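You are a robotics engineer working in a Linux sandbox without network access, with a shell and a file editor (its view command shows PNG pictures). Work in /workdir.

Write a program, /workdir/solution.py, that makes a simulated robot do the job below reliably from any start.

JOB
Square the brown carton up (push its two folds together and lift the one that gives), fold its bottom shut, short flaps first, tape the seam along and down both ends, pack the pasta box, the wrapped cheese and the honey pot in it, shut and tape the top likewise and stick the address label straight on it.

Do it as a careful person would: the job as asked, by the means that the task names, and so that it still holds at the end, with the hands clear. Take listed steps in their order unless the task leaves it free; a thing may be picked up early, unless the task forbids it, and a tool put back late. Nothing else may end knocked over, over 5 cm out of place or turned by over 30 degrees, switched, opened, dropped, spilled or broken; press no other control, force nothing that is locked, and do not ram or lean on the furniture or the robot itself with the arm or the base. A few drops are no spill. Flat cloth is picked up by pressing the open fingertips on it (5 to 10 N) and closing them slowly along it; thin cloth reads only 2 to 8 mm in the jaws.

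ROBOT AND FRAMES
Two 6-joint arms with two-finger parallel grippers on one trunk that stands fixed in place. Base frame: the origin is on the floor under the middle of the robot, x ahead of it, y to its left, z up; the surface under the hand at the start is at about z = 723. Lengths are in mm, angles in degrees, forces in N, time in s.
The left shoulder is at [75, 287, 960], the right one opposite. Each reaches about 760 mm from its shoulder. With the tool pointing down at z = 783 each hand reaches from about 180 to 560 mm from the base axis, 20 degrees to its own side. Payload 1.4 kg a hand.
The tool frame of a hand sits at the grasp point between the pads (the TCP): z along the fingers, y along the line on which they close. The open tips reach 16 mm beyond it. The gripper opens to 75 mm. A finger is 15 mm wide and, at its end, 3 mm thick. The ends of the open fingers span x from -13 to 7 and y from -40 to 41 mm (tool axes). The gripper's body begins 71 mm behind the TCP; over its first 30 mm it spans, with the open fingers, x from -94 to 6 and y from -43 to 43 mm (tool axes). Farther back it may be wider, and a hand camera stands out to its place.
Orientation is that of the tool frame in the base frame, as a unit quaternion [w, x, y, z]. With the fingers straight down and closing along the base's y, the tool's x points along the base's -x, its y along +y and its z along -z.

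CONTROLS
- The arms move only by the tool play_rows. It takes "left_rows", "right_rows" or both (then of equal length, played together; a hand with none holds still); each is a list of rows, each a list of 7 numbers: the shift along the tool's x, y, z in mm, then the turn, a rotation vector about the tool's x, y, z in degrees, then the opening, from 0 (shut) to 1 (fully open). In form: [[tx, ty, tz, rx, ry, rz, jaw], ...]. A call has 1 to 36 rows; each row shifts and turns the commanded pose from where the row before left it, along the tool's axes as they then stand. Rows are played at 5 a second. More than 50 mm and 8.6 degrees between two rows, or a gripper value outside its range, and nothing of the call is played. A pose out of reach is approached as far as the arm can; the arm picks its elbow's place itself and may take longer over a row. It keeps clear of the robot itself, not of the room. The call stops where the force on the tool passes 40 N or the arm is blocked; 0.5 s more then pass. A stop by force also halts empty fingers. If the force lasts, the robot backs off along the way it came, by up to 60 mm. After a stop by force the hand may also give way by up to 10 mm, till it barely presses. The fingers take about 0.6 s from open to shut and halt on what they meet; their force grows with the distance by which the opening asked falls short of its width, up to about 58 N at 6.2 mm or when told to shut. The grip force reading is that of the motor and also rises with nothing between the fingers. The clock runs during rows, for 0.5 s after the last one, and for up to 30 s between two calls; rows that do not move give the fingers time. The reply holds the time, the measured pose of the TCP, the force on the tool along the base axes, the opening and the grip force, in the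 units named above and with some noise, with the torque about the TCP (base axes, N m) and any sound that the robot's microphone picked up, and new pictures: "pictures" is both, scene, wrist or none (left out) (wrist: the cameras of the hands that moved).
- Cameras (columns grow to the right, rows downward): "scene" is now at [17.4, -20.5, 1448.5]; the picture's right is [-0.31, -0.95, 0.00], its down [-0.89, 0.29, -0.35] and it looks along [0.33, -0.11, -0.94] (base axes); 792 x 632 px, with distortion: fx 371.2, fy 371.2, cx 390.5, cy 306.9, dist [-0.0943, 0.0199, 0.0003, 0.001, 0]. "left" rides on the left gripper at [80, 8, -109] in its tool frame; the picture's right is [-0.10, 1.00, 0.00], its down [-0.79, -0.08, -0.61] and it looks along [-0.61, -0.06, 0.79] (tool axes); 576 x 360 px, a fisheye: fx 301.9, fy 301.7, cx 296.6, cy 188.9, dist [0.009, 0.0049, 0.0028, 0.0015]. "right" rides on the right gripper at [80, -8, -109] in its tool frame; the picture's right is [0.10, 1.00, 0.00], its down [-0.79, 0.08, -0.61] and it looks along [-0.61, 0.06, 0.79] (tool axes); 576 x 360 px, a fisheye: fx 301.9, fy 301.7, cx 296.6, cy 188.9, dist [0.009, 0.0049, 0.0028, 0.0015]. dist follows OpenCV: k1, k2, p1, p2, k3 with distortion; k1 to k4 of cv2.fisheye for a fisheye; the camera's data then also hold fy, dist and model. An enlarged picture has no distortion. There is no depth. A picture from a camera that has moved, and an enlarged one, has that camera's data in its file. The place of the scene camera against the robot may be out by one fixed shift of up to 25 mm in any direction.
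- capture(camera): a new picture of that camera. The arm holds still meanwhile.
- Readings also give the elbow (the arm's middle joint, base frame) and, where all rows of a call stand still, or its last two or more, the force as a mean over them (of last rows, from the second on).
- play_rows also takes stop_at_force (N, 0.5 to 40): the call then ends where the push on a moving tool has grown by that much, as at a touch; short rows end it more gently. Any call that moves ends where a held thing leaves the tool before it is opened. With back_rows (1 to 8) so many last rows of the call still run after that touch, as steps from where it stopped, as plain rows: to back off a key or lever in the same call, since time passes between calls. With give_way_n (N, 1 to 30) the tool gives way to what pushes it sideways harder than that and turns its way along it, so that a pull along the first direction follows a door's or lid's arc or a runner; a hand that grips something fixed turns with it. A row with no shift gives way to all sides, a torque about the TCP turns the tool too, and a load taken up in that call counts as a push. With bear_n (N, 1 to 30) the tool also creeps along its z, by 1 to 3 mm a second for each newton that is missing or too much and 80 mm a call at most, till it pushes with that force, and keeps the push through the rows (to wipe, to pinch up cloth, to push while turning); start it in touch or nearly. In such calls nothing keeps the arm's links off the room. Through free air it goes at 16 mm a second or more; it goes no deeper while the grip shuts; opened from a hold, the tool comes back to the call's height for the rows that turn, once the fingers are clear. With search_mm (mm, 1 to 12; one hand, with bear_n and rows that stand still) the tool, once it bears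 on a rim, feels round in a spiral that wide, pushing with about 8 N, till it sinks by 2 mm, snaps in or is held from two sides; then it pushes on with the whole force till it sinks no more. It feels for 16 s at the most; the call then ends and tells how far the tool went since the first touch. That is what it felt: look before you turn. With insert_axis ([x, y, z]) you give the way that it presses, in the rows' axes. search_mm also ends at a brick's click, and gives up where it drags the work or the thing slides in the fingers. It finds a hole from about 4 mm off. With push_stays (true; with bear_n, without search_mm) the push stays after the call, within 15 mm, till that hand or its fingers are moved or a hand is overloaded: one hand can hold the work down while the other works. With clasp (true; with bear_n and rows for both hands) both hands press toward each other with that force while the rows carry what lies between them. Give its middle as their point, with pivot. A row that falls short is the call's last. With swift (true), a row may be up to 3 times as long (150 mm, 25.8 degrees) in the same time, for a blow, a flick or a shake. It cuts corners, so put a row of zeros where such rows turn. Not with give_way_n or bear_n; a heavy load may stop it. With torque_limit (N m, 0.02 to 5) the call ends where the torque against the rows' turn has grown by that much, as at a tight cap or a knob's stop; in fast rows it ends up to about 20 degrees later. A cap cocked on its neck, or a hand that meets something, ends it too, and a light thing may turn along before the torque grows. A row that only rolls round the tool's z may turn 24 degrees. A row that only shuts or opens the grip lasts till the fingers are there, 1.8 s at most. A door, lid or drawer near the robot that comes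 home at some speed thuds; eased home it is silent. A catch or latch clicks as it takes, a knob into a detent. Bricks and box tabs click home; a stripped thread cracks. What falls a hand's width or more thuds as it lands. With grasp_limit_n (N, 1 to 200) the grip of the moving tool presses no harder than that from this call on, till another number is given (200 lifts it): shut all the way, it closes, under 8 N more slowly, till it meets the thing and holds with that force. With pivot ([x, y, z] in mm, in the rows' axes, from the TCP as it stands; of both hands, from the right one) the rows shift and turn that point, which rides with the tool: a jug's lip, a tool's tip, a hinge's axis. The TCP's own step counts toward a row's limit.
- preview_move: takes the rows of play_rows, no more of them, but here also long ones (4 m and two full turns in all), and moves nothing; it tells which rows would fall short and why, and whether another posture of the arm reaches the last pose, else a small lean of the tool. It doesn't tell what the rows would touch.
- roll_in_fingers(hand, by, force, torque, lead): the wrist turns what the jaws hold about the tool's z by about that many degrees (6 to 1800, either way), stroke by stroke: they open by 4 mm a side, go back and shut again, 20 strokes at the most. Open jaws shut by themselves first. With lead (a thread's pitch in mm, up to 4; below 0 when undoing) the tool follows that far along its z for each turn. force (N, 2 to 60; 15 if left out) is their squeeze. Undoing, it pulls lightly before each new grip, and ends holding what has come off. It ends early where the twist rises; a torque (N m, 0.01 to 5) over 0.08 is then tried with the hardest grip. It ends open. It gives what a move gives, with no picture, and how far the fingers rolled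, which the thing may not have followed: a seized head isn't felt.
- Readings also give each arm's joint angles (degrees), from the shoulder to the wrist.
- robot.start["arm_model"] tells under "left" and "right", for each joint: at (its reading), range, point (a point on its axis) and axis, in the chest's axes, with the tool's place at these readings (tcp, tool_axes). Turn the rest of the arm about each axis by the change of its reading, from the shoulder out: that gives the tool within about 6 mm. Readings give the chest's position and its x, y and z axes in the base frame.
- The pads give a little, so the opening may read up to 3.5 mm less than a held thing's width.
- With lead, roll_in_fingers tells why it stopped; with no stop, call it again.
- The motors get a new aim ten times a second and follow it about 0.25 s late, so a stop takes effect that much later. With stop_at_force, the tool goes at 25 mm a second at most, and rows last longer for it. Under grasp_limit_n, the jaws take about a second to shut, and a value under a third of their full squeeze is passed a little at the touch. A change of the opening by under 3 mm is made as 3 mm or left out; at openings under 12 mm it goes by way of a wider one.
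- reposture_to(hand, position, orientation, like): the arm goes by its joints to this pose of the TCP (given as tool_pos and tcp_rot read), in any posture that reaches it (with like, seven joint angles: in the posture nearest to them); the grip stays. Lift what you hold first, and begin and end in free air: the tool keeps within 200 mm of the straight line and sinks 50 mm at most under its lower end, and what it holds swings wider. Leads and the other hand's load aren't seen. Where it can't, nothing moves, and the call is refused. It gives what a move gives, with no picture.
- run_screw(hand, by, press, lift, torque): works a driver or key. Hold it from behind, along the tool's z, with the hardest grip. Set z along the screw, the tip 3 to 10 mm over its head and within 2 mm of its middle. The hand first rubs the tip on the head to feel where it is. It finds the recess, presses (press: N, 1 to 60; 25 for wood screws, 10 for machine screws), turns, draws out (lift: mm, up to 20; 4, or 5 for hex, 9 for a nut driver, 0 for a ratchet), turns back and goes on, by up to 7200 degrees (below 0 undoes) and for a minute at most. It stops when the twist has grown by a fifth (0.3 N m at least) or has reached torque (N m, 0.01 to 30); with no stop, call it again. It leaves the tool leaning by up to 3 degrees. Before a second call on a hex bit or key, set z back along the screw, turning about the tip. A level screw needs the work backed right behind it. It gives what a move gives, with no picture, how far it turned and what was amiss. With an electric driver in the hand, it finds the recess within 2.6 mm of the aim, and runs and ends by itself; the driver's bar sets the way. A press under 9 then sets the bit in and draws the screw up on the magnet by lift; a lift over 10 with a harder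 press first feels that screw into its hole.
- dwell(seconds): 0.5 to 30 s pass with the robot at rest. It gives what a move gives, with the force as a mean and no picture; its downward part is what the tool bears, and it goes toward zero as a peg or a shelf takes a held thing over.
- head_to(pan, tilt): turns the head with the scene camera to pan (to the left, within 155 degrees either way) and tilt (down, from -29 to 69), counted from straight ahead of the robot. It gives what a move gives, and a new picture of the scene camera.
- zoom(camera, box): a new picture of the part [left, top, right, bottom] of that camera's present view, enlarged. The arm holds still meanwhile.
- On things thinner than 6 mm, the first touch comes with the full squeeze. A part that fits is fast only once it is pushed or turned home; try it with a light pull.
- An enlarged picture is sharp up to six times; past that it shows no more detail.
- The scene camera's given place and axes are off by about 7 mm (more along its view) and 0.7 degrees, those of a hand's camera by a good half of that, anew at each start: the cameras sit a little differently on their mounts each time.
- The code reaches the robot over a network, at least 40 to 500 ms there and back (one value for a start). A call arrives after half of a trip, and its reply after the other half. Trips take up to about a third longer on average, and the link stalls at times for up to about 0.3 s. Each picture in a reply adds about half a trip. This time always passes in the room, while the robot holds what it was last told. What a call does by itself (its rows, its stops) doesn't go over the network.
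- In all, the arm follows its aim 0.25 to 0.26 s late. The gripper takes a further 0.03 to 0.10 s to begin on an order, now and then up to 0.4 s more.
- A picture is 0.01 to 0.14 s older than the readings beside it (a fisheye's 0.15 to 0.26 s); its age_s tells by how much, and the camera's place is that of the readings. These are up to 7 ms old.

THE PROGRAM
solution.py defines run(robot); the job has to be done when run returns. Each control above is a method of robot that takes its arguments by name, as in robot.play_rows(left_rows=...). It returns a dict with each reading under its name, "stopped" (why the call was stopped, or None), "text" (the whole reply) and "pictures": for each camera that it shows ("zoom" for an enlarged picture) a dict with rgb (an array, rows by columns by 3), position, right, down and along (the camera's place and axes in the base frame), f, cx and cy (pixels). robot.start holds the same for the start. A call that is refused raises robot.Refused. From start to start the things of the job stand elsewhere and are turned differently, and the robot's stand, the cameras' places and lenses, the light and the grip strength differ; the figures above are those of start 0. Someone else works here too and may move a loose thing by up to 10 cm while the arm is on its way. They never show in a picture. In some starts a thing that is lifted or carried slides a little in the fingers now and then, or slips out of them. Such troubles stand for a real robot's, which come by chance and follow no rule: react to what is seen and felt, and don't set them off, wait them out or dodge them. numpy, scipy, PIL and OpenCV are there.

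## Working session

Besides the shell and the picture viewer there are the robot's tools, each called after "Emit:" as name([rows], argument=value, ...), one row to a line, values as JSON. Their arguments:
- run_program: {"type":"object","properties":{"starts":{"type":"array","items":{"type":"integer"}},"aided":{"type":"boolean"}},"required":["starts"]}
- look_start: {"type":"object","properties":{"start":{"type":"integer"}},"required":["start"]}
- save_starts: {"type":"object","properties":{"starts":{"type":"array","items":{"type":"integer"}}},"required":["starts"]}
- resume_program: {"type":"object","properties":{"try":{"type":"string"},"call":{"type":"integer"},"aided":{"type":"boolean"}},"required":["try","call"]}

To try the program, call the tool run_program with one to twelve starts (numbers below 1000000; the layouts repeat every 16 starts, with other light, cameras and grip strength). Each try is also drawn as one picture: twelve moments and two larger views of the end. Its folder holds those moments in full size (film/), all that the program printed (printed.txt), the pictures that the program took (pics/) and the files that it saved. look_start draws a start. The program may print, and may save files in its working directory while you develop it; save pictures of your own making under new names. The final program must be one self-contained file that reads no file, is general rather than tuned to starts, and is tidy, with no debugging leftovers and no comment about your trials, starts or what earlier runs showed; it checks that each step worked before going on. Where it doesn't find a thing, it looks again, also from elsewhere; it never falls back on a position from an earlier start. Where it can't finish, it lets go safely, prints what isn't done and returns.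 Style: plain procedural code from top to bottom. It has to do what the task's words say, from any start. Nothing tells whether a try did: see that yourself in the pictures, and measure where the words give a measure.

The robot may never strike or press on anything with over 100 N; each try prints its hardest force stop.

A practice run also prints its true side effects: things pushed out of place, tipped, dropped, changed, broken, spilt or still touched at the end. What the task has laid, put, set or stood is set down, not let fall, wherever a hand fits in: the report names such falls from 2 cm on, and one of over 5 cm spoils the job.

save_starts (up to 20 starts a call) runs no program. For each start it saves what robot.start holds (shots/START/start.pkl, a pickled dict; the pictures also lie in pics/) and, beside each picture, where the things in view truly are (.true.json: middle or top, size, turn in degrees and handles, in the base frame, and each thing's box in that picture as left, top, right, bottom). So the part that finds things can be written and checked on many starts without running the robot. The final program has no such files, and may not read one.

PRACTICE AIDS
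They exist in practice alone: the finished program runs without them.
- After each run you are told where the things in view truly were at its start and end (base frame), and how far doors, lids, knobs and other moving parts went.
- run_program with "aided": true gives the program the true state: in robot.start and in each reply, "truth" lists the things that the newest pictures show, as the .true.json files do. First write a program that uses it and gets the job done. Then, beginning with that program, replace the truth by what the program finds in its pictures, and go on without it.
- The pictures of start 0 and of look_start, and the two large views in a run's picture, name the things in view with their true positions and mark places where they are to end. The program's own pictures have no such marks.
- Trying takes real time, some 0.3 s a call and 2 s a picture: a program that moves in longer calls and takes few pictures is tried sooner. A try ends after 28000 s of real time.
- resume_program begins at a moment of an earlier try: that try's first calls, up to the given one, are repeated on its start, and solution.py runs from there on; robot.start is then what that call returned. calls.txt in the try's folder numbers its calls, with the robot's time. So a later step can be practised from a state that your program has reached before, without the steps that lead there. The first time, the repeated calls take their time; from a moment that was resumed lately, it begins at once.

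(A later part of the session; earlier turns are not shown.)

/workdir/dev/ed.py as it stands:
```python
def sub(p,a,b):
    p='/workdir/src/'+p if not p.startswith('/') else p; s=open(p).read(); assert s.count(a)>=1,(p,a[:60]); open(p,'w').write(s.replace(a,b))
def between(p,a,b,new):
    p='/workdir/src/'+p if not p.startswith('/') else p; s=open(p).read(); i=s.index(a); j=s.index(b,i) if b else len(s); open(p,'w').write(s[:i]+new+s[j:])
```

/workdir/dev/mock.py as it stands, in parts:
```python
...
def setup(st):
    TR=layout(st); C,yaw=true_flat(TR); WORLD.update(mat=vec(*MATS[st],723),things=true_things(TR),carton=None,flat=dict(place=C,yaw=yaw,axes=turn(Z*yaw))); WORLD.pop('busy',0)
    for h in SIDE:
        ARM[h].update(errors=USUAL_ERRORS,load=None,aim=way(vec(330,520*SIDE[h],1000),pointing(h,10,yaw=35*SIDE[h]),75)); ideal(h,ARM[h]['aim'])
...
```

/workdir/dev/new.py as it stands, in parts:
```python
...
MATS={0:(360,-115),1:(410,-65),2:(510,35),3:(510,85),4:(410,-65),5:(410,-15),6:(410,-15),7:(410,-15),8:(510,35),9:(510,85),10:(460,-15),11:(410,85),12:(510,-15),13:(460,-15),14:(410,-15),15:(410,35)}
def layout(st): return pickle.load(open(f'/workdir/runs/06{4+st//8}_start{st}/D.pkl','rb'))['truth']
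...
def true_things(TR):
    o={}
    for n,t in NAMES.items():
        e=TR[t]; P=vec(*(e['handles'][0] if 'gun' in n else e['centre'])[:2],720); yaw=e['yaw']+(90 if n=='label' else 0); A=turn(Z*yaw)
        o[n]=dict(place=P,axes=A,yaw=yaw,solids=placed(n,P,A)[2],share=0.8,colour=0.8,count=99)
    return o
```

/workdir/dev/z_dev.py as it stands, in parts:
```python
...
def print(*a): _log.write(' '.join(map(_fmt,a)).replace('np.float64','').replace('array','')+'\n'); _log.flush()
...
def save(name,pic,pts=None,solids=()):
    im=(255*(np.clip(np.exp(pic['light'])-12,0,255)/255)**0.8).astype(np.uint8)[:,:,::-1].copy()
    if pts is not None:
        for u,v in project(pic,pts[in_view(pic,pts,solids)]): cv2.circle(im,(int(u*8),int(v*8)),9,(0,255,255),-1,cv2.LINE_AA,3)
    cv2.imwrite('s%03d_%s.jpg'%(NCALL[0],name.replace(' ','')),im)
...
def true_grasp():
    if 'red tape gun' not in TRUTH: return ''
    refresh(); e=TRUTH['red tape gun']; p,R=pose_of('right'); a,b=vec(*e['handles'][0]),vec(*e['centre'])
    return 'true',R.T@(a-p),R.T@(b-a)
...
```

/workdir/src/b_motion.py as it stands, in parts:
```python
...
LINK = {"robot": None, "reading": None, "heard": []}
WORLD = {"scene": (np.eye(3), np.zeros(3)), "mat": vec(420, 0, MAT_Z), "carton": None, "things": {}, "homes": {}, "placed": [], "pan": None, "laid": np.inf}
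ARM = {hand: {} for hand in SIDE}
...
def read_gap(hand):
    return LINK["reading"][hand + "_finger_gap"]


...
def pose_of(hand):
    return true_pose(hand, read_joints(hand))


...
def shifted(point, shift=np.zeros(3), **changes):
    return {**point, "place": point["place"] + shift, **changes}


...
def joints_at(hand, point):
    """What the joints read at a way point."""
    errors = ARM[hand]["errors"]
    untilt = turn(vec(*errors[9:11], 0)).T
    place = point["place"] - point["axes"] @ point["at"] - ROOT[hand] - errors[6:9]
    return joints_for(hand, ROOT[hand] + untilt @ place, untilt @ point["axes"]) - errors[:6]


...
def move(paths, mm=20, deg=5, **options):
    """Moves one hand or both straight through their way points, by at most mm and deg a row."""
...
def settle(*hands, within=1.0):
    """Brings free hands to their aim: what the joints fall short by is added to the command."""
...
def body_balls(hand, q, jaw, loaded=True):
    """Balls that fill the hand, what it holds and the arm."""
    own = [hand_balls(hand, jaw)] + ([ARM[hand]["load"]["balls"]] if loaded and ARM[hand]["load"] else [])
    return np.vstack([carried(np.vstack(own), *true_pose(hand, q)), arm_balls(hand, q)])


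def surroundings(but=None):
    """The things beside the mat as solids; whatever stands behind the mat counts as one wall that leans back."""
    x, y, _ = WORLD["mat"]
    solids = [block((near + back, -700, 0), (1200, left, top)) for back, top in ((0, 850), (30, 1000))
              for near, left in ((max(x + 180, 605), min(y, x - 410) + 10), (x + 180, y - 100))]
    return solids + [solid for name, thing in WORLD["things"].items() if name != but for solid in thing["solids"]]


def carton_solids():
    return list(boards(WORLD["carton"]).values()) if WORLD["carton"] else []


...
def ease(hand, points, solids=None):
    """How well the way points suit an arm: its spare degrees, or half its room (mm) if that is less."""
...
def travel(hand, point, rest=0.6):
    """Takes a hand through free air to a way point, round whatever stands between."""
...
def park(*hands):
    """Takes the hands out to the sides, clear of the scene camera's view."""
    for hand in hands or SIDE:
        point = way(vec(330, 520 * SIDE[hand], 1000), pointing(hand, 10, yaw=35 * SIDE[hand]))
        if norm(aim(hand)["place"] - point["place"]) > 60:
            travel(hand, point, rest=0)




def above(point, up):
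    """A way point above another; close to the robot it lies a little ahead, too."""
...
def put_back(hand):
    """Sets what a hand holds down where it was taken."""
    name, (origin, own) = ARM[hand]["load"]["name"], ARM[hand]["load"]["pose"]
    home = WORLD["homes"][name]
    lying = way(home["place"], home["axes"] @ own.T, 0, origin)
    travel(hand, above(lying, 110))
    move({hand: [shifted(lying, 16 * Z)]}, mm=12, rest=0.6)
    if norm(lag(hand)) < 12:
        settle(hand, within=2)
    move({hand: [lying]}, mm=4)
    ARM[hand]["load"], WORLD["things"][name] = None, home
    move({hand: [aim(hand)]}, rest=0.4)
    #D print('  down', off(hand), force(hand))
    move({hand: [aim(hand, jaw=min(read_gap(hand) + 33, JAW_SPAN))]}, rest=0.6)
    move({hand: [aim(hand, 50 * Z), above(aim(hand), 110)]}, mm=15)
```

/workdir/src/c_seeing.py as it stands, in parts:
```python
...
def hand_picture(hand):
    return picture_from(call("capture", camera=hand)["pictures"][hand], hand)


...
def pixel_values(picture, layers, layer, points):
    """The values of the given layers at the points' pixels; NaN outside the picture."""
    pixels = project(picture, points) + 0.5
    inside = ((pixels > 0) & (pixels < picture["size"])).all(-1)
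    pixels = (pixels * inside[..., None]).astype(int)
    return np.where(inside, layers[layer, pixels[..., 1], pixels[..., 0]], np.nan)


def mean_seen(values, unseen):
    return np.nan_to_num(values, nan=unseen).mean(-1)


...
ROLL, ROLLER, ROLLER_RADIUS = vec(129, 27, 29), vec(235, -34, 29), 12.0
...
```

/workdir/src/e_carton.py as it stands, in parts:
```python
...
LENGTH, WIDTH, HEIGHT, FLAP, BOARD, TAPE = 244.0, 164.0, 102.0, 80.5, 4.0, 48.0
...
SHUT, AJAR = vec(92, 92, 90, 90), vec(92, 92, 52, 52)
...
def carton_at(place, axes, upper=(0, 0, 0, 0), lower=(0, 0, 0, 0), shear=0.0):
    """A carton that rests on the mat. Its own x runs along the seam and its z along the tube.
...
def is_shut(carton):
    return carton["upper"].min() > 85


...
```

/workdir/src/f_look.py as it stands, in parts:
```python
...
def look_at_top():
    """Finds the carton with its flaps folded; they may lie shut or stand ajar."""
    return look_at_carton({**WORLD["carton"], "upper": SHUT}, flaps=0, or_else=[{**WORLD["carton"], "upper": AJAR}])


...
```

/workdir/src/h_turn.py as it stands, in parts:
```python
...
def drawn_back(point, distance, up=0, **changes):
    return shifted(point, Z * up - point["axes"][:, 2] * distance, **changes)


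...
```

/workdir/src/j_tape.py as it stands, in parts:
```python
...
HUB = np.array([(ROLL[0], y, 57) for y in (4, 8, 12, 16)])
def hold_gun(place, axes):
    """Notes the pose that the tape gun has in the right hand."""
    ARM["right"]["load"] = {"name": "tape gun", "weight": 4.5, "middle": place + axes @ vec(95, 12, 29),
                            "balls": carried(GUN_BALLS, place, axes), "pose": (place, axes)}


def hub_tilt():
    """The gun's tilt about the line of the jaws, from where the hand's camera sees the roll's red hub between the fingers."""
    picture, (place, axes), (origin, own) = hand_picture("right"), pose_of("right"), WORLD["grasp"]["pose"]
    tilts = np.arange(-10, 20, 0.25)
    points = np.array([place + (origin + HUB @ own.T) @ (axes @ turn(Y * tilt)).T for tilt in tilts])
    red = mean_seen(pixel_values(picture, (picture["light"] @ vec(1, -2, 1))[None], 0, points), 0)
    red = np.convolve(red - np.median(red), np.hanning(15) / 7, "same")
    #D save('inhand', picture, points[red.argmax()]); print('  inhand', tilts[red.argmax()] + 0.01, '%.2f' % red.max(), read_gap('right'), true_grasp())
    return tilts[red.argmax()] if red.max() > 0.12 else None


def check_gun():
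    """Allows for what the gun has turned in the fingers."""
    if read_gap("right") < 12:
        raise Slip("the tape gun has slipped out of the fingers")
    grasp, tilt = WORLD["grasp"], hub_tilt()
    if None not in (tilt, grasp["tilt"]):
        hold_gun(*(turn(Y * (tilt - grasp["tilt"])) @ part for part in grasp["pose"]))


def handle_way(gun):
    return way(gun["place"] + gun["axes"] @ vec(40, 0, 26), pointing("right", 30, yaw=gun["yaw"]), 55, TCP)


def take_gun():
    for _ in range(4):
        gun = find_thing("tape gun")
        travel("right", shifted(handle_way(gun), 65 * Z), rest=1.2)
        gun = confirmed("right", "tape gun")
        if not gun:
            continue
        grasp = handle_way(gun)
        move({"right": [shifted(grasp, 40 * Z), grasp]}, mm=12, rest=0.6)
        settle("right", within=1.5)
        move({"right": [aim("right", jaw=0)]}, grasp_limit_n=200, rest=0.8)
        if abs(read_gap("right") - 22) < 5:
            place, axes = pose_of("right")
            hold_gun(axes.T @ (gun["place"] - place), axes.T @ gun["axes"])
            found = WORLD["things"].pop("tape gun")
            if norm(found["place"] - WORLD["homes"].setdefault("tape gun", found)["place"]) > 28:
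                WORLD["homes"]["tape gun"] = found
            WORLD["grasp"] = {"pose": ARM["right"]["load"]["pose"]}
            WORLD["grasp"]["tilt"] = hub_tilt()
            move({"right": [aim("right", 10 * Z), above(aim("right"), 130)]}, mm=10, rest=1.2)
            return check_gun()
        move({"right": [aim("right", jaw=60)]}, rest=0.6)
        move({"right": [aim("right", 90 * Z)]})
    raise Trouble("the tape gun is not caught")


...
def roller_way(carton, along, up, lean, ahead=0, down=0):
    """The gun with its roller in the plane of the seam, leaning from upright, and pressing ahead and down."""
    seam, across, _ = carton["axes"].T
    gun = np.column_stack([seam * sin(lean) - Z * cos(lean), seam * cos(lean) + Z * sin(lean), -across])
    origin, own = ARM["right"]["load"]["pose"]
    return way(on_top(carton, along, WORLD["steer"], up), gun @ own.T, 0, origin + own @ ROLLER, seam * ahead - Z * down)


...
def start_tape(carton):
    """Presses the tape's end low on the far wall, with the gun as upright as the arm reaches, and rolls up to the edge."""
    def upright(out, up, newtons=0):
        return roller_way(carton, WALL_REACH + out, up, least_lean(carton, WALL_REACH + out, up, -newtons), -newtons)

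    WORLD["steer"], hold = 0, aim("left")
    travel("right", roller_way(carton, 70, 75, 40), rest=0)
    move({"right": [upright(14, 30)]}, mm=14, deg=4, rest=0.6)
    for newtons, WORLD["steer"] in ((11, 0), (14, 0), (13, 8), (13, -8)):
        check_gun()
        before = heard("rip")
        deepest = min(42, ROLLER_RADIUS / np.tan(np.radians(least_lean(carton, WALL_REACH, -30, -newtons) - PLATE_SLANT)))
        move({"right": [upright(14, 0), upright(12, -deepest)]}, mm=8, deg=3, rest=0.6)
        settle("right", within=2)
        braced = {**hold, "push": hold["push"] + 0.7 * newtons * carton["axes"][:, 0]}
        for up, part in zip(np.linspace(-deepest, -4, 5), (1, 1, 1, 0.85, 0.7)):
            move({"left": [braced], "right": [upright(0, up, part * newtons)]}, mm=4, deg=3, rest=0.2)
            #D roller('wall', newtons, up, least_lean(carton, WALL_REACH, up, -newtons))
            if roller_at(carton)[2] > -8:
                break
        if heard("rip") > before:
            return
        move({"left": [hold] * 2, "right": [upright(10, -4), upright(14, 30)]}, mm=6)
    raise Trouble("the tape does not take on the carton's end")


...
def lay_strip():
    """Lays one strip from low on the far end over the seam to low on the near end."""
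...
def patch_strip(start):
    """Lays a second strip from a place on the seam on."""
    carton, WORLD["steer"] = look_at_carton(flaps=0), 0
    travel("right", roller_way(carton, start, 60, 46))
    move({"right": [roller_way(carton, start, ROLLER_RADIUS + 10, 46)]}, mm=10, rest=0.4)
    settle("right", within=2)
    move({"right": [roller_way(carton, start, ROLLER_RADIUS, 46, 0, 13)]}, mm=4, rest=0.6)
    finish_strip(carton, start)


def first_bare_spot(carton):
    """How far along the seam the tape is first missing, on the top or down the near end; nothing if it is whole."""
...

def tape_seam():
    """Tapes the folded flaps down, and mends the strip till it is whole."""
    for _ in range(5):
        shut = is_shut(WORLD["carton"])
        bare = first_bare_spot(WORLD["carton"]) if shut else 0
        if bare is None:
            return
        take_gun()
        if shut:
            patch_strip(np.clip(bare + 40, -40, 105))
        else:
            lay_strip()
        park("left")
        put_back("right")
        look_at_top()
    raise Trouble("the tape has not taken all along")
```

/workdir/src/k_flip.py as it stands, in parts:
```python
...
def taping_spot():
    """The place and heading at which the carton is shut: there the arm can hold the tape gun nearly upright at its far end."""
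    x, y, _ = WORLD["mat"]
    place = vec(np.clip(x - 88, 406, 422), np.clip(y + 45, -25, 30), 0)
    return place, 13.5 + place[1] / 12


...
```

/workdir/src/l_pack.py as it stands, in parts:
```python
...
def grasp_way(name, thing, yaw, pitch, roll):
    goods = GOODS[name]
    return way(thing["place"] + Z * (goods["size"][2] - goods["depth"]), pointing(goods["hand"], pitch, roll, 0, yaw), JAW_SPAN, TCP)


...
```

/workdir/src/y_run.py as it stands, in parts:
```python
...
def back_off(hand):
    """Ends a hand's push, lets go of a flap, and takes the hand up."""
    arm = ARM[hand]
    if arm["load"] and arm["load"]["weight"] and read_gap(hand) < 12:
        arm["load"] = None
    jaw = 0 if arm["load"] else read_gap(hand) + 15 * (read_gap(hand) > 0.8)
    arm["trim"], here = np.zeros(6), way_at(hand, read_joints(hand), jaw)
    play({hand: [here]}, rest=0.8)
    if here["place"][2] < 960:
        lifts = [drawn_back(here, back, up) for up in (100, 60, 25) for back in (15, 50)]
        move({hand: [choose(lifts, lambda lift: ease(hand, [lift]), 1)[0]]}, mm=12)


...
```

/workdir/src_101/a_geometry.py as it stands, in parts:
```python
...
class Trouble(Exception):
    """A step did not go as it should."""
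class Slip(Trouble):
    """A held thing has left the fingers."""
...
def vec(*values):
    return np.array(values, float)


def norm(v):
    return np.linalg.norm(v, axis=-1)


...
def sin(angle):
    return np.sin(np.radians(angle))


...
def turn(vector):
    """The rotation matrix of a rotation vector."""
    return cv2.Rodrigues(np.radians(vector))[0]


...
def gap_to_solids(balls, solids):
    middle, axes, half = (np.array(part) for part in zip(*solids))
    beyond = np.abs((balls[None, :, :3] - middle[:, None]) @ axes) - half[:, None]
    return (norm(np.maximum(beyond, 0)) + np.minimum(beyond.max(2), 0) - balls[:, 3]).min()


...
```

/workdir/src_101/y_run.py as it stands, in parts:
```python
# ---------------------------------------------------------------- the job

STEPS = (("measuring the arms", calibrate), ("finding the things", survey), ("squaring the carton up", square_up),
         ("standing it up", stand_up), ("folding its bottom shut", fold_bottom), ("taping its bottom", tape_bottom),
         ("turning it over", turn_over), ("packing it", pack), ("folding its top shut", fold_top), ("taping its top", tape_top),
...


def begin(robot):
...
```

```bash
cd /workdir && cp -r src src_102 && python3 - <<'E'
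exec(open('dev/ed.py').read())
f='src/j_tape.py'
between(f,'def hub_tilt():','def handle_way(gun):','''def hub_tilt():
    """The gun's tilt about the line of the jaws, from where the hand's camera sees the roll's hub between the fingers.

    The hub is a band that is redder than the roll on either side of it, and lighter than the roll's flank.
    """
    picture, (place, axes), (origin, own) = hand_picture("right"), pose_of("right"), WORLD["grasp"]["pose"]
    tilts = np.arange(-14, 46, 0.25)
    points = np.array([place + (origin + HUB @ own.T) @ (axes @ turn(Y * tilt)).T for tilt in tilts])
    red, light = (np.convolve(mean_seen(pixel_values(picture, (picture["light"] @ colour)[None], 0, points), 0), np.hanning(13) / 6, "same")
                  for colour in (vec(1, -2, 1), np.ones(3) / 3))
    band = (red - np.maximum(np.roll(red, 13), np.roll(red, -13)) + 0.3 * np.minimum(light - np.roll(light, -22), 0.6))[20:-30]
    #D save('inhand', picture, points[20 + band.argmax()]); print('  inhand', tilts[20 + band.argmax()] + 0.01, '%.2f' % band.max(), read_gap('right'), true_grasp())
    return tilts[20 + band.argmax()] if band.max() > 0.1 else None


def check_gun():
    """Allows for how the gun has slid in the fingers: it turns nose down at first, and then sinks toward their tips."""
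    if read_gap("right") < 12:
        raise Slip("the tape gun has slipped out of the fingers")
    grasp, tilt = WORLD["grasp"], hub_tilt()
    if None not in (tilt, grasp["tilt"]):
        slide = tilt - grasp["tilt"]
        origin, own = (turn(Y * min(slide, 10)) @ part for part in grasp["pose"])
        hold_gun(origin - own[:, 2] * 89 * sin(max(slide - 10, 0)), own)
        if slide > 10 and WORLD["laid"] > -LENGTH:
            raise Trouble("the tape gun has slid too far in the fingers")


''')
sub(f,'''        if slide > 10 and WORLD["laid"] > -LENGTH:''','''        if slide > 10:''')
sub(f,'''            if norm(found["place"] - WORLD["homes"].setdefault("tape gun", found)["place"]) > 28:
                WORLD["homes"]["tape gun"] = found''','''            if norm(found["place"] - WORLD["homes"].setdefault("tape gun", found)["place"]) > 28 and "tape gun" not in WORLD["fallen"]:
                WORLD["homes"]["tape gun"] = found''')
sub(f,'''    settle("right", within=2)
    move({"right": [roller_way(carton, start, ROLLER_RADIUS, 46, 0, 13)]}, mm=4, rest=0.6)''','''    settle("right", within=2)
    move({"right": [roller_way(carton, start, ROLLER_RADIUS, 46, 0, 13)]}, mm=4, rest=0.6)''')
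sub(f,'''    travel("right", roller_way(carton, start, 60, 46))
''','''    travel("right", roller_way(carton, start, 60, 46))
    check_gun()
''')
between(f,'def tape_seam():',None,'''def tape_seam():
    """Tapes the folded flaps down, and mends the strip till it is whole."""
    for _ in range(4):
        bare = first_bare_spot(WORLD["carton"]) if is_shut(WORLD["carton"]) else LENGTH
        if bare is None and "tape gun" not in WORLD["fallen"]:
            return
        take_gun()
        if bare is not None and bare > 70:
            lay_strip()
        elif bare is not None:
            patch_strip(max(bare + 40, -40))
        park("left")
        put_back("right")
        look_at_top()
    raise Trouble("the tape has not taken all along")
''')
f='src/b_motion.py'
sub(f,'"placed": [], "pan"','"placed": [], "fallen": set(),\n         "pan"')
sub(f,'''    ARM[hand]["load"], WORLD["things"][name] = None, home
''','''    ARM[hand]["load"], WORLD["things"][name] = None, home
    WORLD["fallen"].discard(name)
''')
sub(f,'''point, rest=0)




def above''','''point, rest=0)


def above''')
f='src/y_run.py'
sub(f,'''read_gap(hand) < 12:
        arm["load"] = None''','''read_gap(hand) < 12:
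        WORLD["fallen"].add(arm["load"]["name"])
        arm["load"] = None''')
E
grep -n "grasp\|grip #\|RETRY\|saw pasta\|TEXT" runs/102_start13/log.txt | tail -22 | cut -c1-190; python3 dev/m.py 102_start13 "s*pastabox.jpg,s*fail.jpg" 3 600
```

```text
118:  saw pasta b 0 [480. 285.] 87 err [ 7. -1.] -0 0.80 0.36 111
120:  grip #338 22.8 [26. -0.  9.] 10.6 | [407.  28. 776.] yaw 16 wall 90 B 98 99 91 91 T 0 0 -28 -28
121:  saw pasta b 1 [529. 330.] 83 err [ 9. -1.] -1 0.75 0.73 111
122:  grasp pasta box -96.9 18 -8 -10.4
123:  saw pasta b 0 [529. 329.] 83 err [ 9. -2.] -1 0.71 0.29 77
125:  TEXT 349 stopped in row 7 (left hand): the force on the tool passed its limit at 43 N (the readings are from after the stop); the commanded pose is now the measured one
126:RETRY pack 349 stopped in row 7 (left hand): the force on the tool passed its limit at 43 N (the readings are from after the 
130:  saw pasta b 1 [529. 330.] 83 err [ 9. -1.] -1 0.75 0.72 111
131:  grasp pasta box -96.9 18 -8 -10.4
132:  saw pasta b 0 [528. 329.] 83 err [ 8. -2.] -1 0.71 0.29 76
134:  TEXT 367 stopped in row 7 (left hand): the force on the tool passed its limit at 42 N (the readings are from after the stop); the commanded pose is now the measured one
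135:RETRY pack 367 stopped in row 7 (left hand): the force on the tool passed its limit at 42 N (the readings are from after the 
139:  saw pasta b 1 [529. 330.] 83 err [ 9. -1.] -1 0.75 0.72 111
140:  grasp pasta box -96.9 18 -8 -10.4
141:  saw pasta b 0 [529. 329.] 83 err [ 9. -2.] -1 0.70 0.30 75
143:  TEXT 383 stopped in row 7 (left hand): the force on the tool passed its limit at 46 N (the readings are from after the stop); the commanded pose is now the measured one
144:RETRY pack 383 stopped in row 7 (left hand): the force on the tool passed its limit at 46 N (the readings are from after the 
148:  saw pasta b 1 [529. 330.] 83 err [ 9. -1.] -1 0.75 0.73 111
149:  grasp pasta box -96.8 18 -8 -10.4
150:  saw pasta b 0 [529. 329.] 83 err [ 9. -2.] -1 0.74 0.28 77
152:  TEXT 399 stopped in row 7 (left hand): the force on the tool passed its limit at 46 N (the readings are from after the stop); the commanded pose is now the measured one
153:RETRY pack 399 stopped in row 7 (left hand): the force on the tool passed its limit at 46 N (the readings are from after the 
10 (1800, 1706)Traceback (most recent call last):
  File "<stdin>", line 3, in <module>
  File "<string>", line 4, in between
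FileNotFoundError: [Errno 2] No such file or directory: '/workdir/src/src/j_tape.py'
```

View /workdir/pics/m.png

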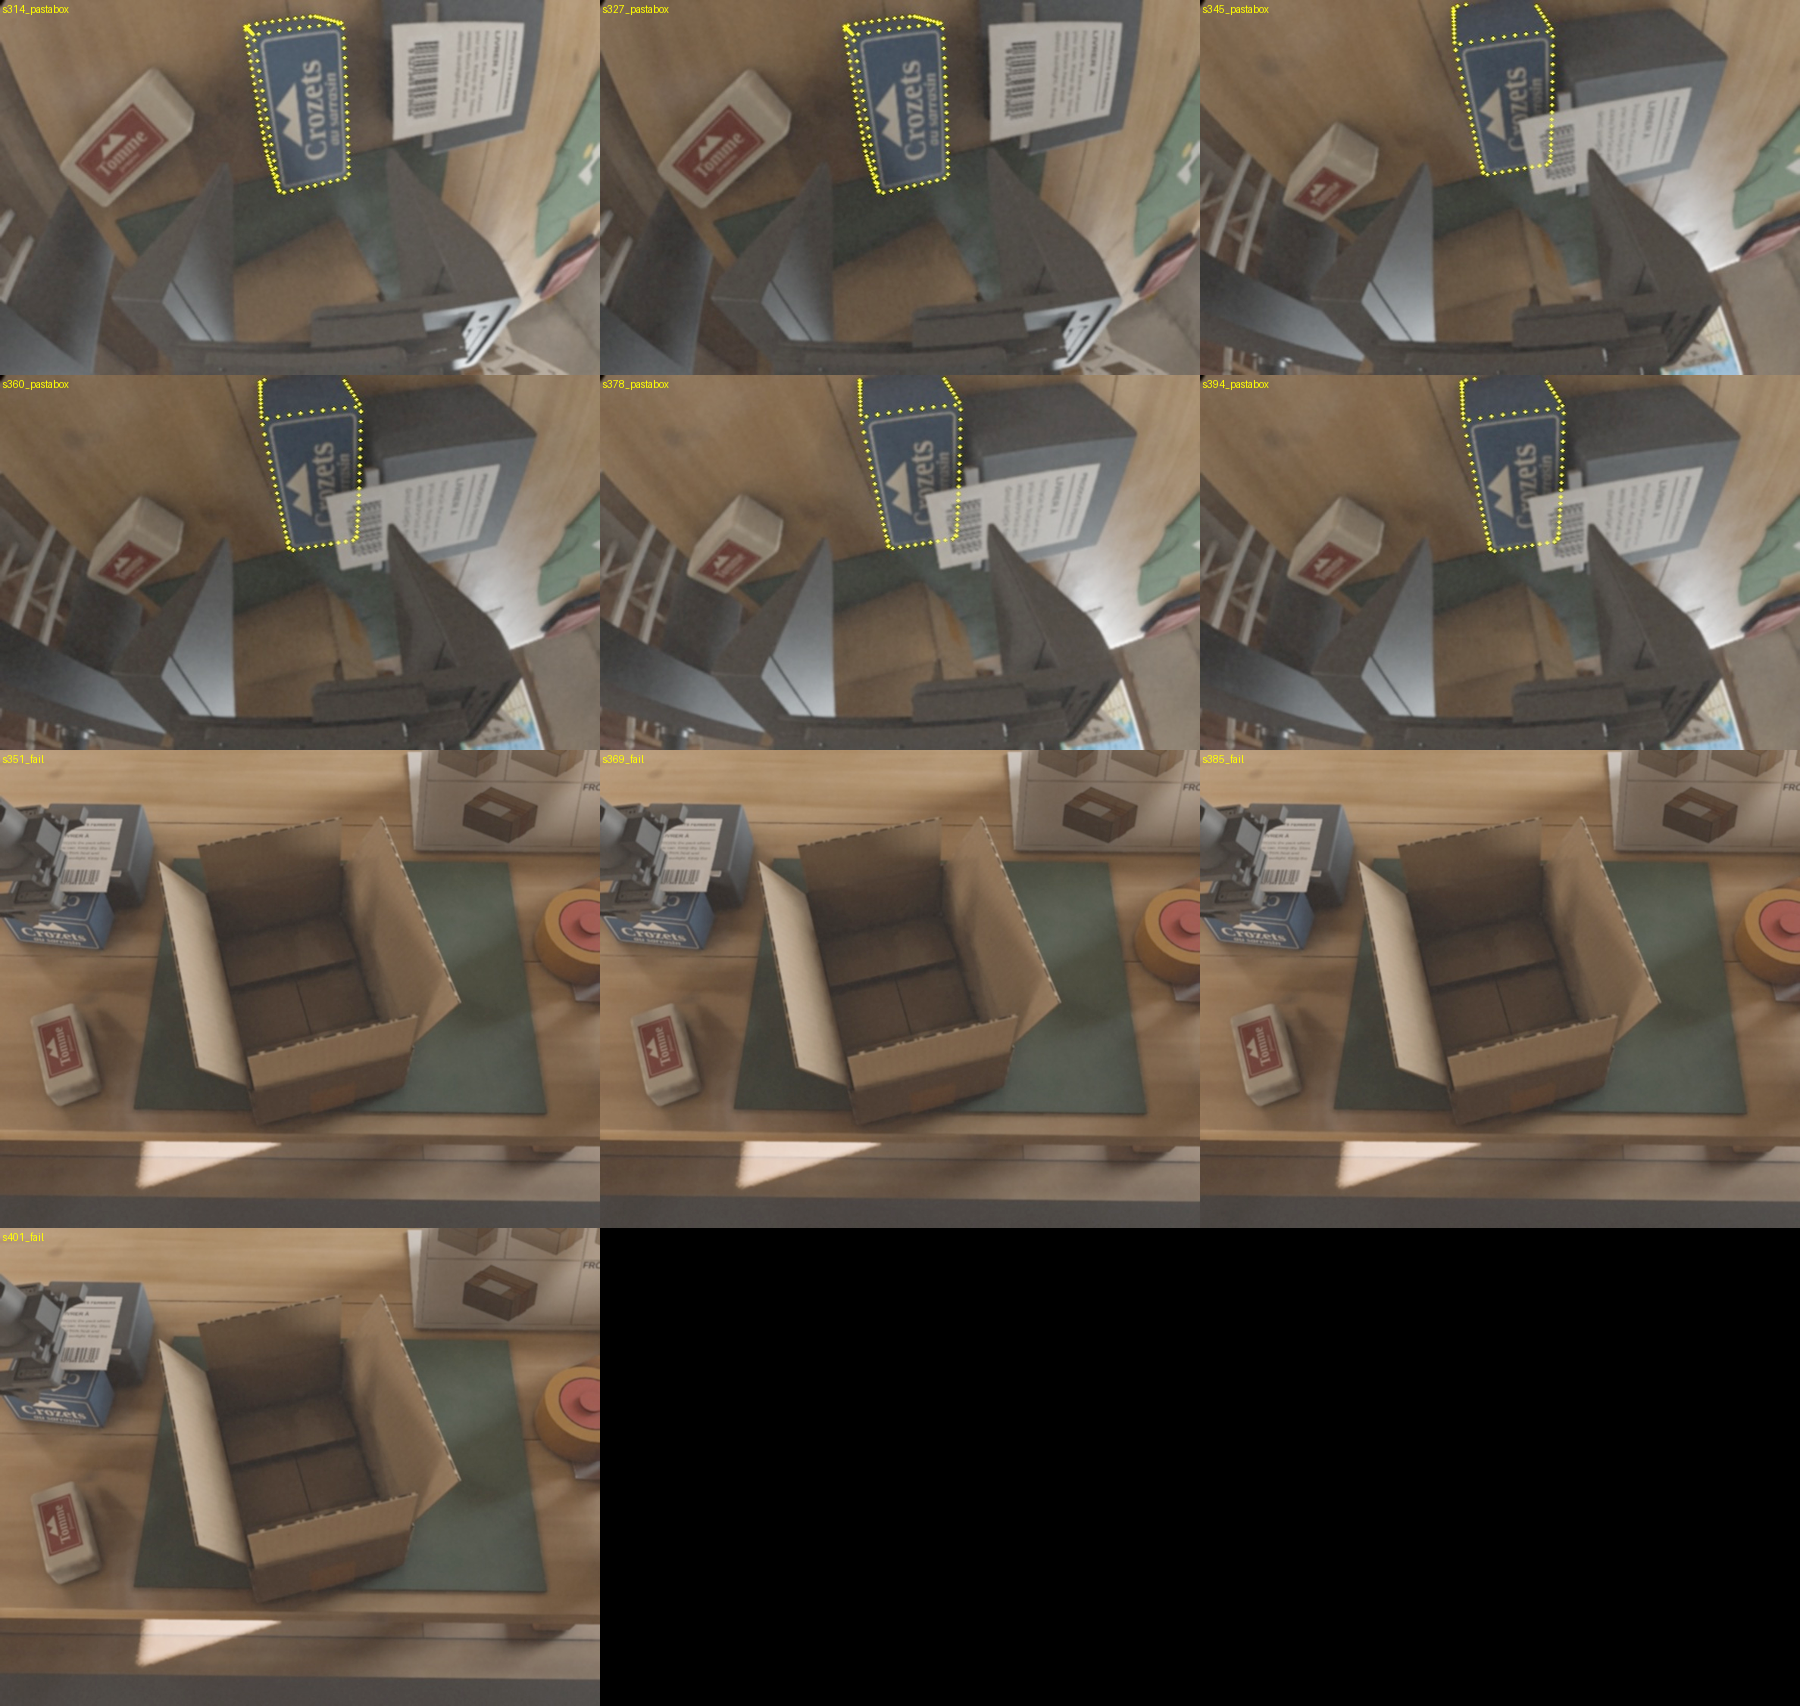

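```bash
cd /workdir && python3 - <<'E'
exec(open('dev/ed.py').read())
f='j_tape.py'
between(f,'def hub_tilt():','def handle_way(gun):','''def hub_tilt():
    """The gun's tilt about the line of the jaws, from where the hand's camera sees the roll's hub between the fingers.

    The hub is a band that is redder than the roll on either side of it, and lighter than the roll's flank.
    """
    picture, (place, axes), (origin, own) = hand_picture("right"), pose_of("right"), WORLD["grasp"]["pose"]
    tilts = np.arange(-14, 46, 0.25)
    points = np.array([place + (origin + HUB @ own.T) @ (axes @ turn(Y * tilt)).T for tilt in tilts])
    red, light = (np.convolve(mean_seen(pixel_values(picture, (picture["light"] @ colour)[None], 0, points), 0), np.hanning(13) / 6, "same")
                  for colour in (vec(1, -2, 1), np.ones(3) / 3))
    band = (red - np.maximum(np.roll(red, 13), np.roll(red, -13)) + 0.3 * np.minimum(light - np.roll(light, -22), 0.6))[20:-30]
    #D save('inhand', picture, points[20 + band.argmax()]); print('  inhand', tilts[20 + band.argmax()] + 0.01, '%.2f' % band.max(), read_gap('right'), true_grasp())
    return tilts[20 + band.argmax()] if band.max() > 0.1 else None


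def check_gun():
    """Allows for how the gun has slid in the fingers: it turns nose down at first, and then sinks toward their tips."""
    if read_gap("right") < 12:
        raise Slip("the tape gun has slipped out of the fingers")
    grasp, tilt = WORLD["grasp"], hub_tilt()
    if None not in (tilt, grasp["tilt"]):
        slide = tilt - grasp["tilt"]
        origin, own = (turn(Y * min(slide, 10)) @ part for part in grasp["pose"])
        hold_gun(origin - own[:, 2] * 89 * sin(max(slide - 10, 0)), own)
        if slide > 10:
            raise Trouble("the tape gun has slid too far in the fingers")


''')
sub(f,'''            if norm(found["place"] - WORLD["homes"].setdefault("tape gun", found)["place"]) > 28:
                WORLD["homes"]["tape gun"] = found''','''            if norm(found["place"] - WORLD["homes"].setdefault("tape gun", found)["place"]) > 28 and "tape gun" not in WORLD["fallen"]:
                WORLD["homes"]["tape gun"] = found''')
sub(f,'''    travel("right", roller_way(carton, start, 60, 46))
''','''    travel("right", roller_way(carton, start, 60, 46))
    check_gun()
''')
between(f,'def tape_seam():',None,'''def tape_seam():
    """Tapes the folded flaps down, and mends the strip till it is whole."""
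    for _ in range(4):
        bare = first_bare_spot(WORLD["carton"]) if is_shut(WORLD["carton"]) else LENGTH
        if bare is None and "tape gun" not in WORLD["fallen"]:
            return
        take_gun()
        if bare is not None and bare > 70:
            lay_strip()
        elif bare is not None:
            patch_strip(max(bare + 40, -40))
        park("left")
        put_back("right")
        look_at_top()
    raise Trouble("the tape has not taken all along")
''')
f='b_motion.py'
sub(f,'"placed": [], "pan"','"placed": [], "fallen": set(),\n         "pan"')
sub(f,'''    ARM[hand]["load"], WORLD["things"][name] = None, home
''','''    ARM[hand]["load"], WORLD["things"][name] = None, home
    WORLD["fallen"].discard(name)
''')
sub(f,'''point, rest=0)




def above''','''point, rest=0)


def above''')
f='y_run.py'
sub(f,'''read_gap(hand) < 12:
        arm["load"] = None''','''read_gap(hand) < 12:
        WORLD["fallen"].add(arm["load"]["name"])
        arm["load"] = None''')
E
sed -n 106,121p runs/102_start13/log.txt | cut -c1-170; grep -h "  grasp " runs/10[12]_*/log.txt | sort | uniq | cut -c1-60 | awk '{printf "%s; ", $0} END {print ""}' | sed 's/  grasp //g'; python3 - <<'E'
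exec(open('/workdir/dev/new.py').read())
for st in range(16):
    T=true_things(layout(st)); print(st,MATS[st],*['%s %s %.0f;'%(n[:4],t['place'][:2].round(),t['yaw']) for n,t in T.items()])
E
```

```text
  carton #299 [409.  27. 776.] yaw 16 sh 0 [-0.  0. -1. -1.] 0.77 0.77 c1.00 | [405.  26. 776.] yaw 17 wall 90 B 99 100 91 91 T 0 0 1 1
MARK turn_over 300 t 667 17:49
  still 0.72 106 [0.2 0.  0. ]
  spread #305 [-3. -5.  0.] [-7.  4.  1.] | [407.  28. 776.] yaw 16 wall 90 B 99 100 91 91 T 0 0 -51 -49
  carton #310 [411.  28. 776.] yaw 15 sh 0 [ -1.  -1. -27. -30.] 0.80 0.80 c1.00 | [407.  28. 776.] yaw 16 wall 90 B 98 99 91 91 T 0 0 -28 -28
  saw pasta b 1 [478. 285.] 87 err [ 7. -1.] -1 0.73 0.74 111
  grasp pasta box -93.1 0 -16 1.3
  saw pasta b 0 [478. 285.] 87 err [ 7. -1.] -1 0.81 0.34 111
     shift [-0.  -0.2  0. ]
  grip #320 57.3 [-0. -1. -1.] 13.3 | [407.  28. 776.] yaw 16 wall 90 B 98 99 91 91 T 0 0 -28 -28
  saw pasta b 1 [480. 285.] 87 err [ 7. -1.] -0 0.73 0.72 111
  grasp pasta box 266.7 0 -16 0.6
  saw pasta b 0 [480. 285.] 87 err [ 7. -1.] -0 0.80 0.36 111
     shift [ 0.1 -0.1  0. ]
  grip #338 22.8 [26. -0.  9.] 10.6 | [407.  28. 776.] yaw 16 wall 90 B 98 99 91 91 T 0 0 -28 -28
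  saw pasta b 1 [529. 330.] 83 err [ 9. -1.] -1 0.75 0.73 111
honey pot -15 46 0 5.4; honey pot 0 46 0 17.0; honey pot 0 46 0 22.0; honey pot 0 46 0 26.2; honey pot 0 46 0 28.5; honey pot 0 46 0 33.0; honey pot 0 46 0 35.1; honey pot 0 46 0 8.9; honey pot 0 46 0 9.5; honey pot 0 46 0 9.6; honey pot 15 46 0 19.3; honey pot 15 46 0 20.0; honey pot 15 46 0 22.3; pasta box -20.3 12 0 15.9; pasta box -24.6 12 0 38.9; pasta box -47.6 12 0 22.3; pasta box -5.7 12 0 42.2; pasta box -60.0 12 0 27.6; pasta box -82.2 12 0 35.6; pasta box -93.1 0 -16 1.3; pasta box -96.8 18 -8 -10.4; pasta box -96.9 18 -8 -10.4; pasta box 104.6 12 8 17.7; pasta box 14.7 12 0 32.0; pasta box 18.1 12 0 17.3; pasta box 20.6 12 0 9.6; pasta box 266.7 0 -16 0.6; pasta box 57.0 12 0 31.4; pasta box 88.4 12 0 23.6; wrapped cheese -12.8 10 0 19.4; wrapped cheese -36.5 10 0 31.1; wrapped cheese -71.7 10 0 26.9; wrapped cheese -72.7 10 0 28.5; wrapped cheese -73.7 10 0 38.0; wrapped cheese 15.4 -5 0 7.6; wrapped cheese 20.1 10 0 50.7; wrapped cheese 37.7 10 0 9.7; wrapped cheese 4.8 10 0 42.8; wrapped cheese 43.8 10 0 49.6; wrapped cheese 51.1 10 0 48.2; wrapped cheese 89.5 10 0 48.4; 
0 (360, -115) past [340. 210.] -87; wrap [230. 200.] -147; hone [ 317. -559.] -86; tape [ 265. -437.] 0; labe [480. 200.] 0;
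1 (410, -65) past [466. 378.] -25; wrap [313. 285.] -74; hone [ 277. -519.] 102; tape [ 312. -392.] 0; labe [634. 184.] 3;
2 (510, 35) past [483. 317.] 14; wrap [380. 429.] -72; hone [ 539. -402.] 1; tape [ 425. -309.] -1; labe [729. 291.] 11;
3 (510, 85) past [571. 416.] 106; wrap [368. 443.] 52; hone [ 415. -389.] -172; tape [ 430. -262.] -4; labe [760. 306.] 6;
4 (410, -65) past [370. 260.] -82; wrap [320. 405.] -13; hone [ 408. -543.] -33; tape [ 309. -426.] 9; labe [562. 274.] 20;
5 (410, -15) past [386. 386.] -60; wrap [281. 316.] -72; hone [ 280. -481.] 53; tape [ 317. -354.] -4; labe [569. 312.] 9;
6 (410, -15) past [402. 379.] 109; wrap [277. 313.] -92; hone [ 313. -483.] 83; tape [ 325. -342.] -1; labe [539. 347.] -23;
7 (410, -15) past [403. 271.] 16; wrap [271. 322.] -164; hone [ 339. -452.] 59; tape [ 315. -337.] 0; labe [564. 333.] -22;
8 (510, 35) past [392. 477.] -6; wrap [414. 325.] -175; hone [ 376. -453.] 50; tape [ 415. -287.] 0; labe [630. 350.] 0;
9 (510, 85) past [534. 461.] 21; wrap [392. 469.] 20; hone [ 387. -392.] -165; tape [ 435. -248.] 1; labe [647. 389.] -4;
10 (460, -15) past [517. 396.] 133; wrap [321. 364.] 144; hone [ 398. -456.] 46; tape [ 351. -354.] 4; labe [665. 279.] -22;
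11 (410, 85) past [380. 426.] 135; wrap [404. 553.] 29; hone [ 355. -373.] -99; tape [ 308. -251.] 3; labe [521. 421.] -25;
12 (510, -15) past [507. 426.] 89; wrap [390. 324.] -136; hone [ 480. -476.] -87; tape [ 395. -339.] 0; labe [664. 313.] -5;
13 (460, -15) past [471. 286.] 88; wrap [341. 289.] 23; hone [ 375. -431.] 39; tape [ 365. -337.] 0; labe [580. 300.] 0;
14 (410, -15) past [424. 338.] 160; wrap [283. 407.] 38; hone [ 325. -448.] -25; tape [ 315. -337.] 0; labe [530. 300.] 0;
15 (410, 35) past [294. 333.] 56; wrap [317. 467.] -90; hone [ 435. -445.] 113; tape [ 335. -311.] -1; labe [511. 359.] 8;
```

```bash
cd /workdir && cat > dev/n46.py <<'E'
exec(open('/workdir/dev/mock.py').read())
setup(13); p,yaw=taping_spot(); WORLD['carton']=carton_at(p,turn(Z*yaw),(0,0,-28,-29),SHUT)
name='pasta box'; th=WORLD['things'][name]; th['place']=th['place']+7*X
S=surroundings(but=name); C=carton_solids(); out=[]
for yaw in (88,-92):
  for pitch in (12,6,0,-6,-12):
    for roll in (0,5,-5,8,-8,12,-12):
      for off in (0,20,-20):
        g=shifted(grasp_way(name,th,yaw,pitch,roll),off*turn(Z*yaw)@X); W=[drawn_back(g,*b) for b in((0,0),(65,15))]
        out.append((min(ease('left',W,S+C),99),yaw,pitch,roll,off,[round(ease('left',[w])) for w in W],[round(min(gap_to_solids(body_balls('left',joints_at('left',w),75),s) for w in W)) for s in(S,C)]))
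for o in sorted(out,reverse=True)[:14]: print('%.1f'%o[0],*o[1:])
print()
for o in out:
    if o[3]==0 and o[4]==0: print('%.1f'%o[0],*o[1:])
E
python3 dev/n46.py
```

```text
0.9 -92 6 -12 20 [35, 34] [2, 12]
0.9 -92 12 -12 20 [32, 30] [2, 18]
0.9 -92 0 -12 20 [37, 38] [2, 7]
0.7 -92 6 -12 0 [32, 31] [1, 29]
0.7 -92 12 -12 0 [29, 27] [1, 35]
0.7 88 6 12 0 [32, 31] [1, 5]
0.6 -92 0 -12 0 [34, 35] [1, 23]
0.5 88 0 12 0 [35, 35] [1, 13]
0.5 -92 12 -12 -20 [26, 24] [1, 54]
0.5 -92 6 -12 -20 [29, 28] [1, 47]
0.5 88 -6 12 -20 [34, 35] [1, 6]
0.5 88 12 12 20 [32, 30] [1, 17]
0.4 88 6 12 20 [35, 34] [1, 22]
0.4 -92 -6 -12 20 [40, 41] [2, 1]

-4.2 88 12 0 0 [29, 27] [-8, -7]
-4.3 88 6 0 0 [32, 29] [-9, -3]
-4.3 88 0 0 0 [34, 29] [-9, 4]
-4.3 88 -6 0 0 [36, 28] [-9, 17]
-4.5 88 -12 0 0 [39, 27] [-9, 32]
-4.2 -92 12 0 0 [29, 27] [-8, 36]
-4.2 -92 6 0 0 [32, 29] [-8, 25]
-4.2 -92 0 0 0 [34, 29] [-8, 16]
-4.1 -92 -6 0 0 [36, 28] [-8, 11]
-4.1 -92 -12 0 0 [39, 27] [-8, 4]
```

```bash
cd /workdir && grep -H "  stance\|  label (" runs/10[12]_*/log.txt runs/09[5-9]_*/log.txt | cut -c6-100; n=$(grep -n "  stance" runs/102_start15/log.txt | head -1 | cut -d: -f1); sed -n "$((n-3)),$((n+14))p" runs/102_start15/log.txt | cut -c1-220
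```

```text
101_start10/log.txt:  label (68, 0) 0.58 0.83 104 [0. 0. 0.]
101_start10/log.txt:  stance (20, 50, -90) 11.3
101_start4/log.txt:  label (68, 0) 0.60 0.58 68 [ 0. -0.  0.]
101_start4/log.txt:  stance (20, 50, -90) 11.3
101_start8/log.txt:  label (68, 0) 0.58 0.83 103 [0.1 0.1 0. ]
101_start8/log.txt:  stance (20, 50, -90) 11.3
102_start14/log.txt:  label (62, 0) 0.56 0.83 101 [-0.  0.  0.]
102_start14/log.txt:  stance (20, 50, -90) 11.3
102_start15/log.txt:  label (62, 0) 0.57 0.83 99 [-0.1 -0.1  0. ]
102_start15/log.txt:  stance (28, 50, -90) 9.6
102_start17/log.txt:  label (68, -12) 0.57 0.83 101 [ 0.1 -0.   0. ]
102_start17/log.txt:  stance (20, 50, -90) 11.3
102_start2/log.txt:  label (68, -12) 0.58 0.77 99 [-0.2 -0.1  0. ]
102_start2/log.txt:  stance (20, 50, -90) 11.3
102_start23/log.txt:  label (68, 0) 0.59 0.82 105 [ 0. -0.  0.]
102_start23/log.txt:  stance (20, 50, -90) 11.3
102_start3/log.txt:  label (68, 0) 0.51 0.71 91 [-0.3 -0.4  0. ]
102_start3/log.txt:  stance (20, 50, -90) 11.3
102_start5/log.txt:  label (68, 0) 0.51 0.81 101 [-0.   0.3  0. ]
102_start5/log.txt:  stance (20, 50, -90) 9.4
102_start9/log.txt:  label (68, 0) 0.45 0.78 102 [-0.1 -0.2  0. ]
102_start9/log.txt:  stance (20, 50, -90) 11.3
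098_start9/log.txt:  label (68, 0) 0.45 0.78 101 [-0.1  0.1  0. ]
098_start9/log.txt:  stance (20, 50, -90) 11.3
  shut #615 (('true', ([107., 283.,  28.]), 79, 0), [795.0, 812.0]) gap 0.3 54.7 [ 4. -1.  8.] [-3. -1. -1.] [ 0.  2. -1.]
  track 0.64 113 [0.3 0.2 0. ] 0.1 | [512.  57. 776.] 19 [506.  58. 776.] yaw 19
  lay #623 (('true', ([ 4., 45., 62.]), -89, 2), [827.0, 846.0]) gap 0.2 54.7 [0. 2. 2.] [-3. -1. -2.] [-1. -0.  0.]
  stance (28, 50, -90) 9.6
  TEXT 627 right hand out of reach, approached as far as the arm can: row 16 (row 16: the arm would meet the other arm; short by 5.0 mm and 0.0 degrees)
  TEXT 628 right hand out of reach, approached as far as the arm can: row 1 (row 1: the arm would meet the other arm; short by 36.0 mm and 8.0 degrees)
RETRY stick_label 628 a pose was out of reach
  fail #629 | [506.  58. 776.] yaw 19 wall 91 B 90 90 90 90 T 100 90 90 90
Trouble while stick_label: a pose was out of reach.
  TEXT 635 right hand out of reach, approached as far as the arm can: row 28 (row 28: joint 4 at its end (1 is at the shoulder); short by 8.0 mm and 2.0 degrees)
  carton #637 [468.  42. 776.] yaw 18 sh 1 [92. 92. 90. 90.] 0.70 0.70 c1.00 | [464.  42. 776.] yaw 19 wall 91 B 90 90 90 90 T 100 90 90 90
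  carton #638 [467.  42. 776.] yaw 18 sh 1 [92. 92. 90. 90.] 0.69 0.69 c1.00 | [464.  42. 776.] yaw 19 wall 91 B 90 90 90 90 T 100 90 90 90
  stuck [60.6 23.7  0. ] 0.1 0.41 0.08
  done #640 (('true', ([ 29., 501., 186.]), 16, 90), [899.0, 1024.0]) gap 0.2 0.0 [1. 5. 1.] [-7.  8. 40.] [-1.  0. -0.]
  saw label 3 [515. 358.] 8 err [ 183. -168.] 63 0.39 -0.01 105
RETRY stick_label 651 the label is not to be seen
  fail #652 | [464.  42. 776.] yaw 19 wall 91 B 90 90 90 90 T 100 90 90 90
Trouble while stick_label: the label is not to be seen.
```

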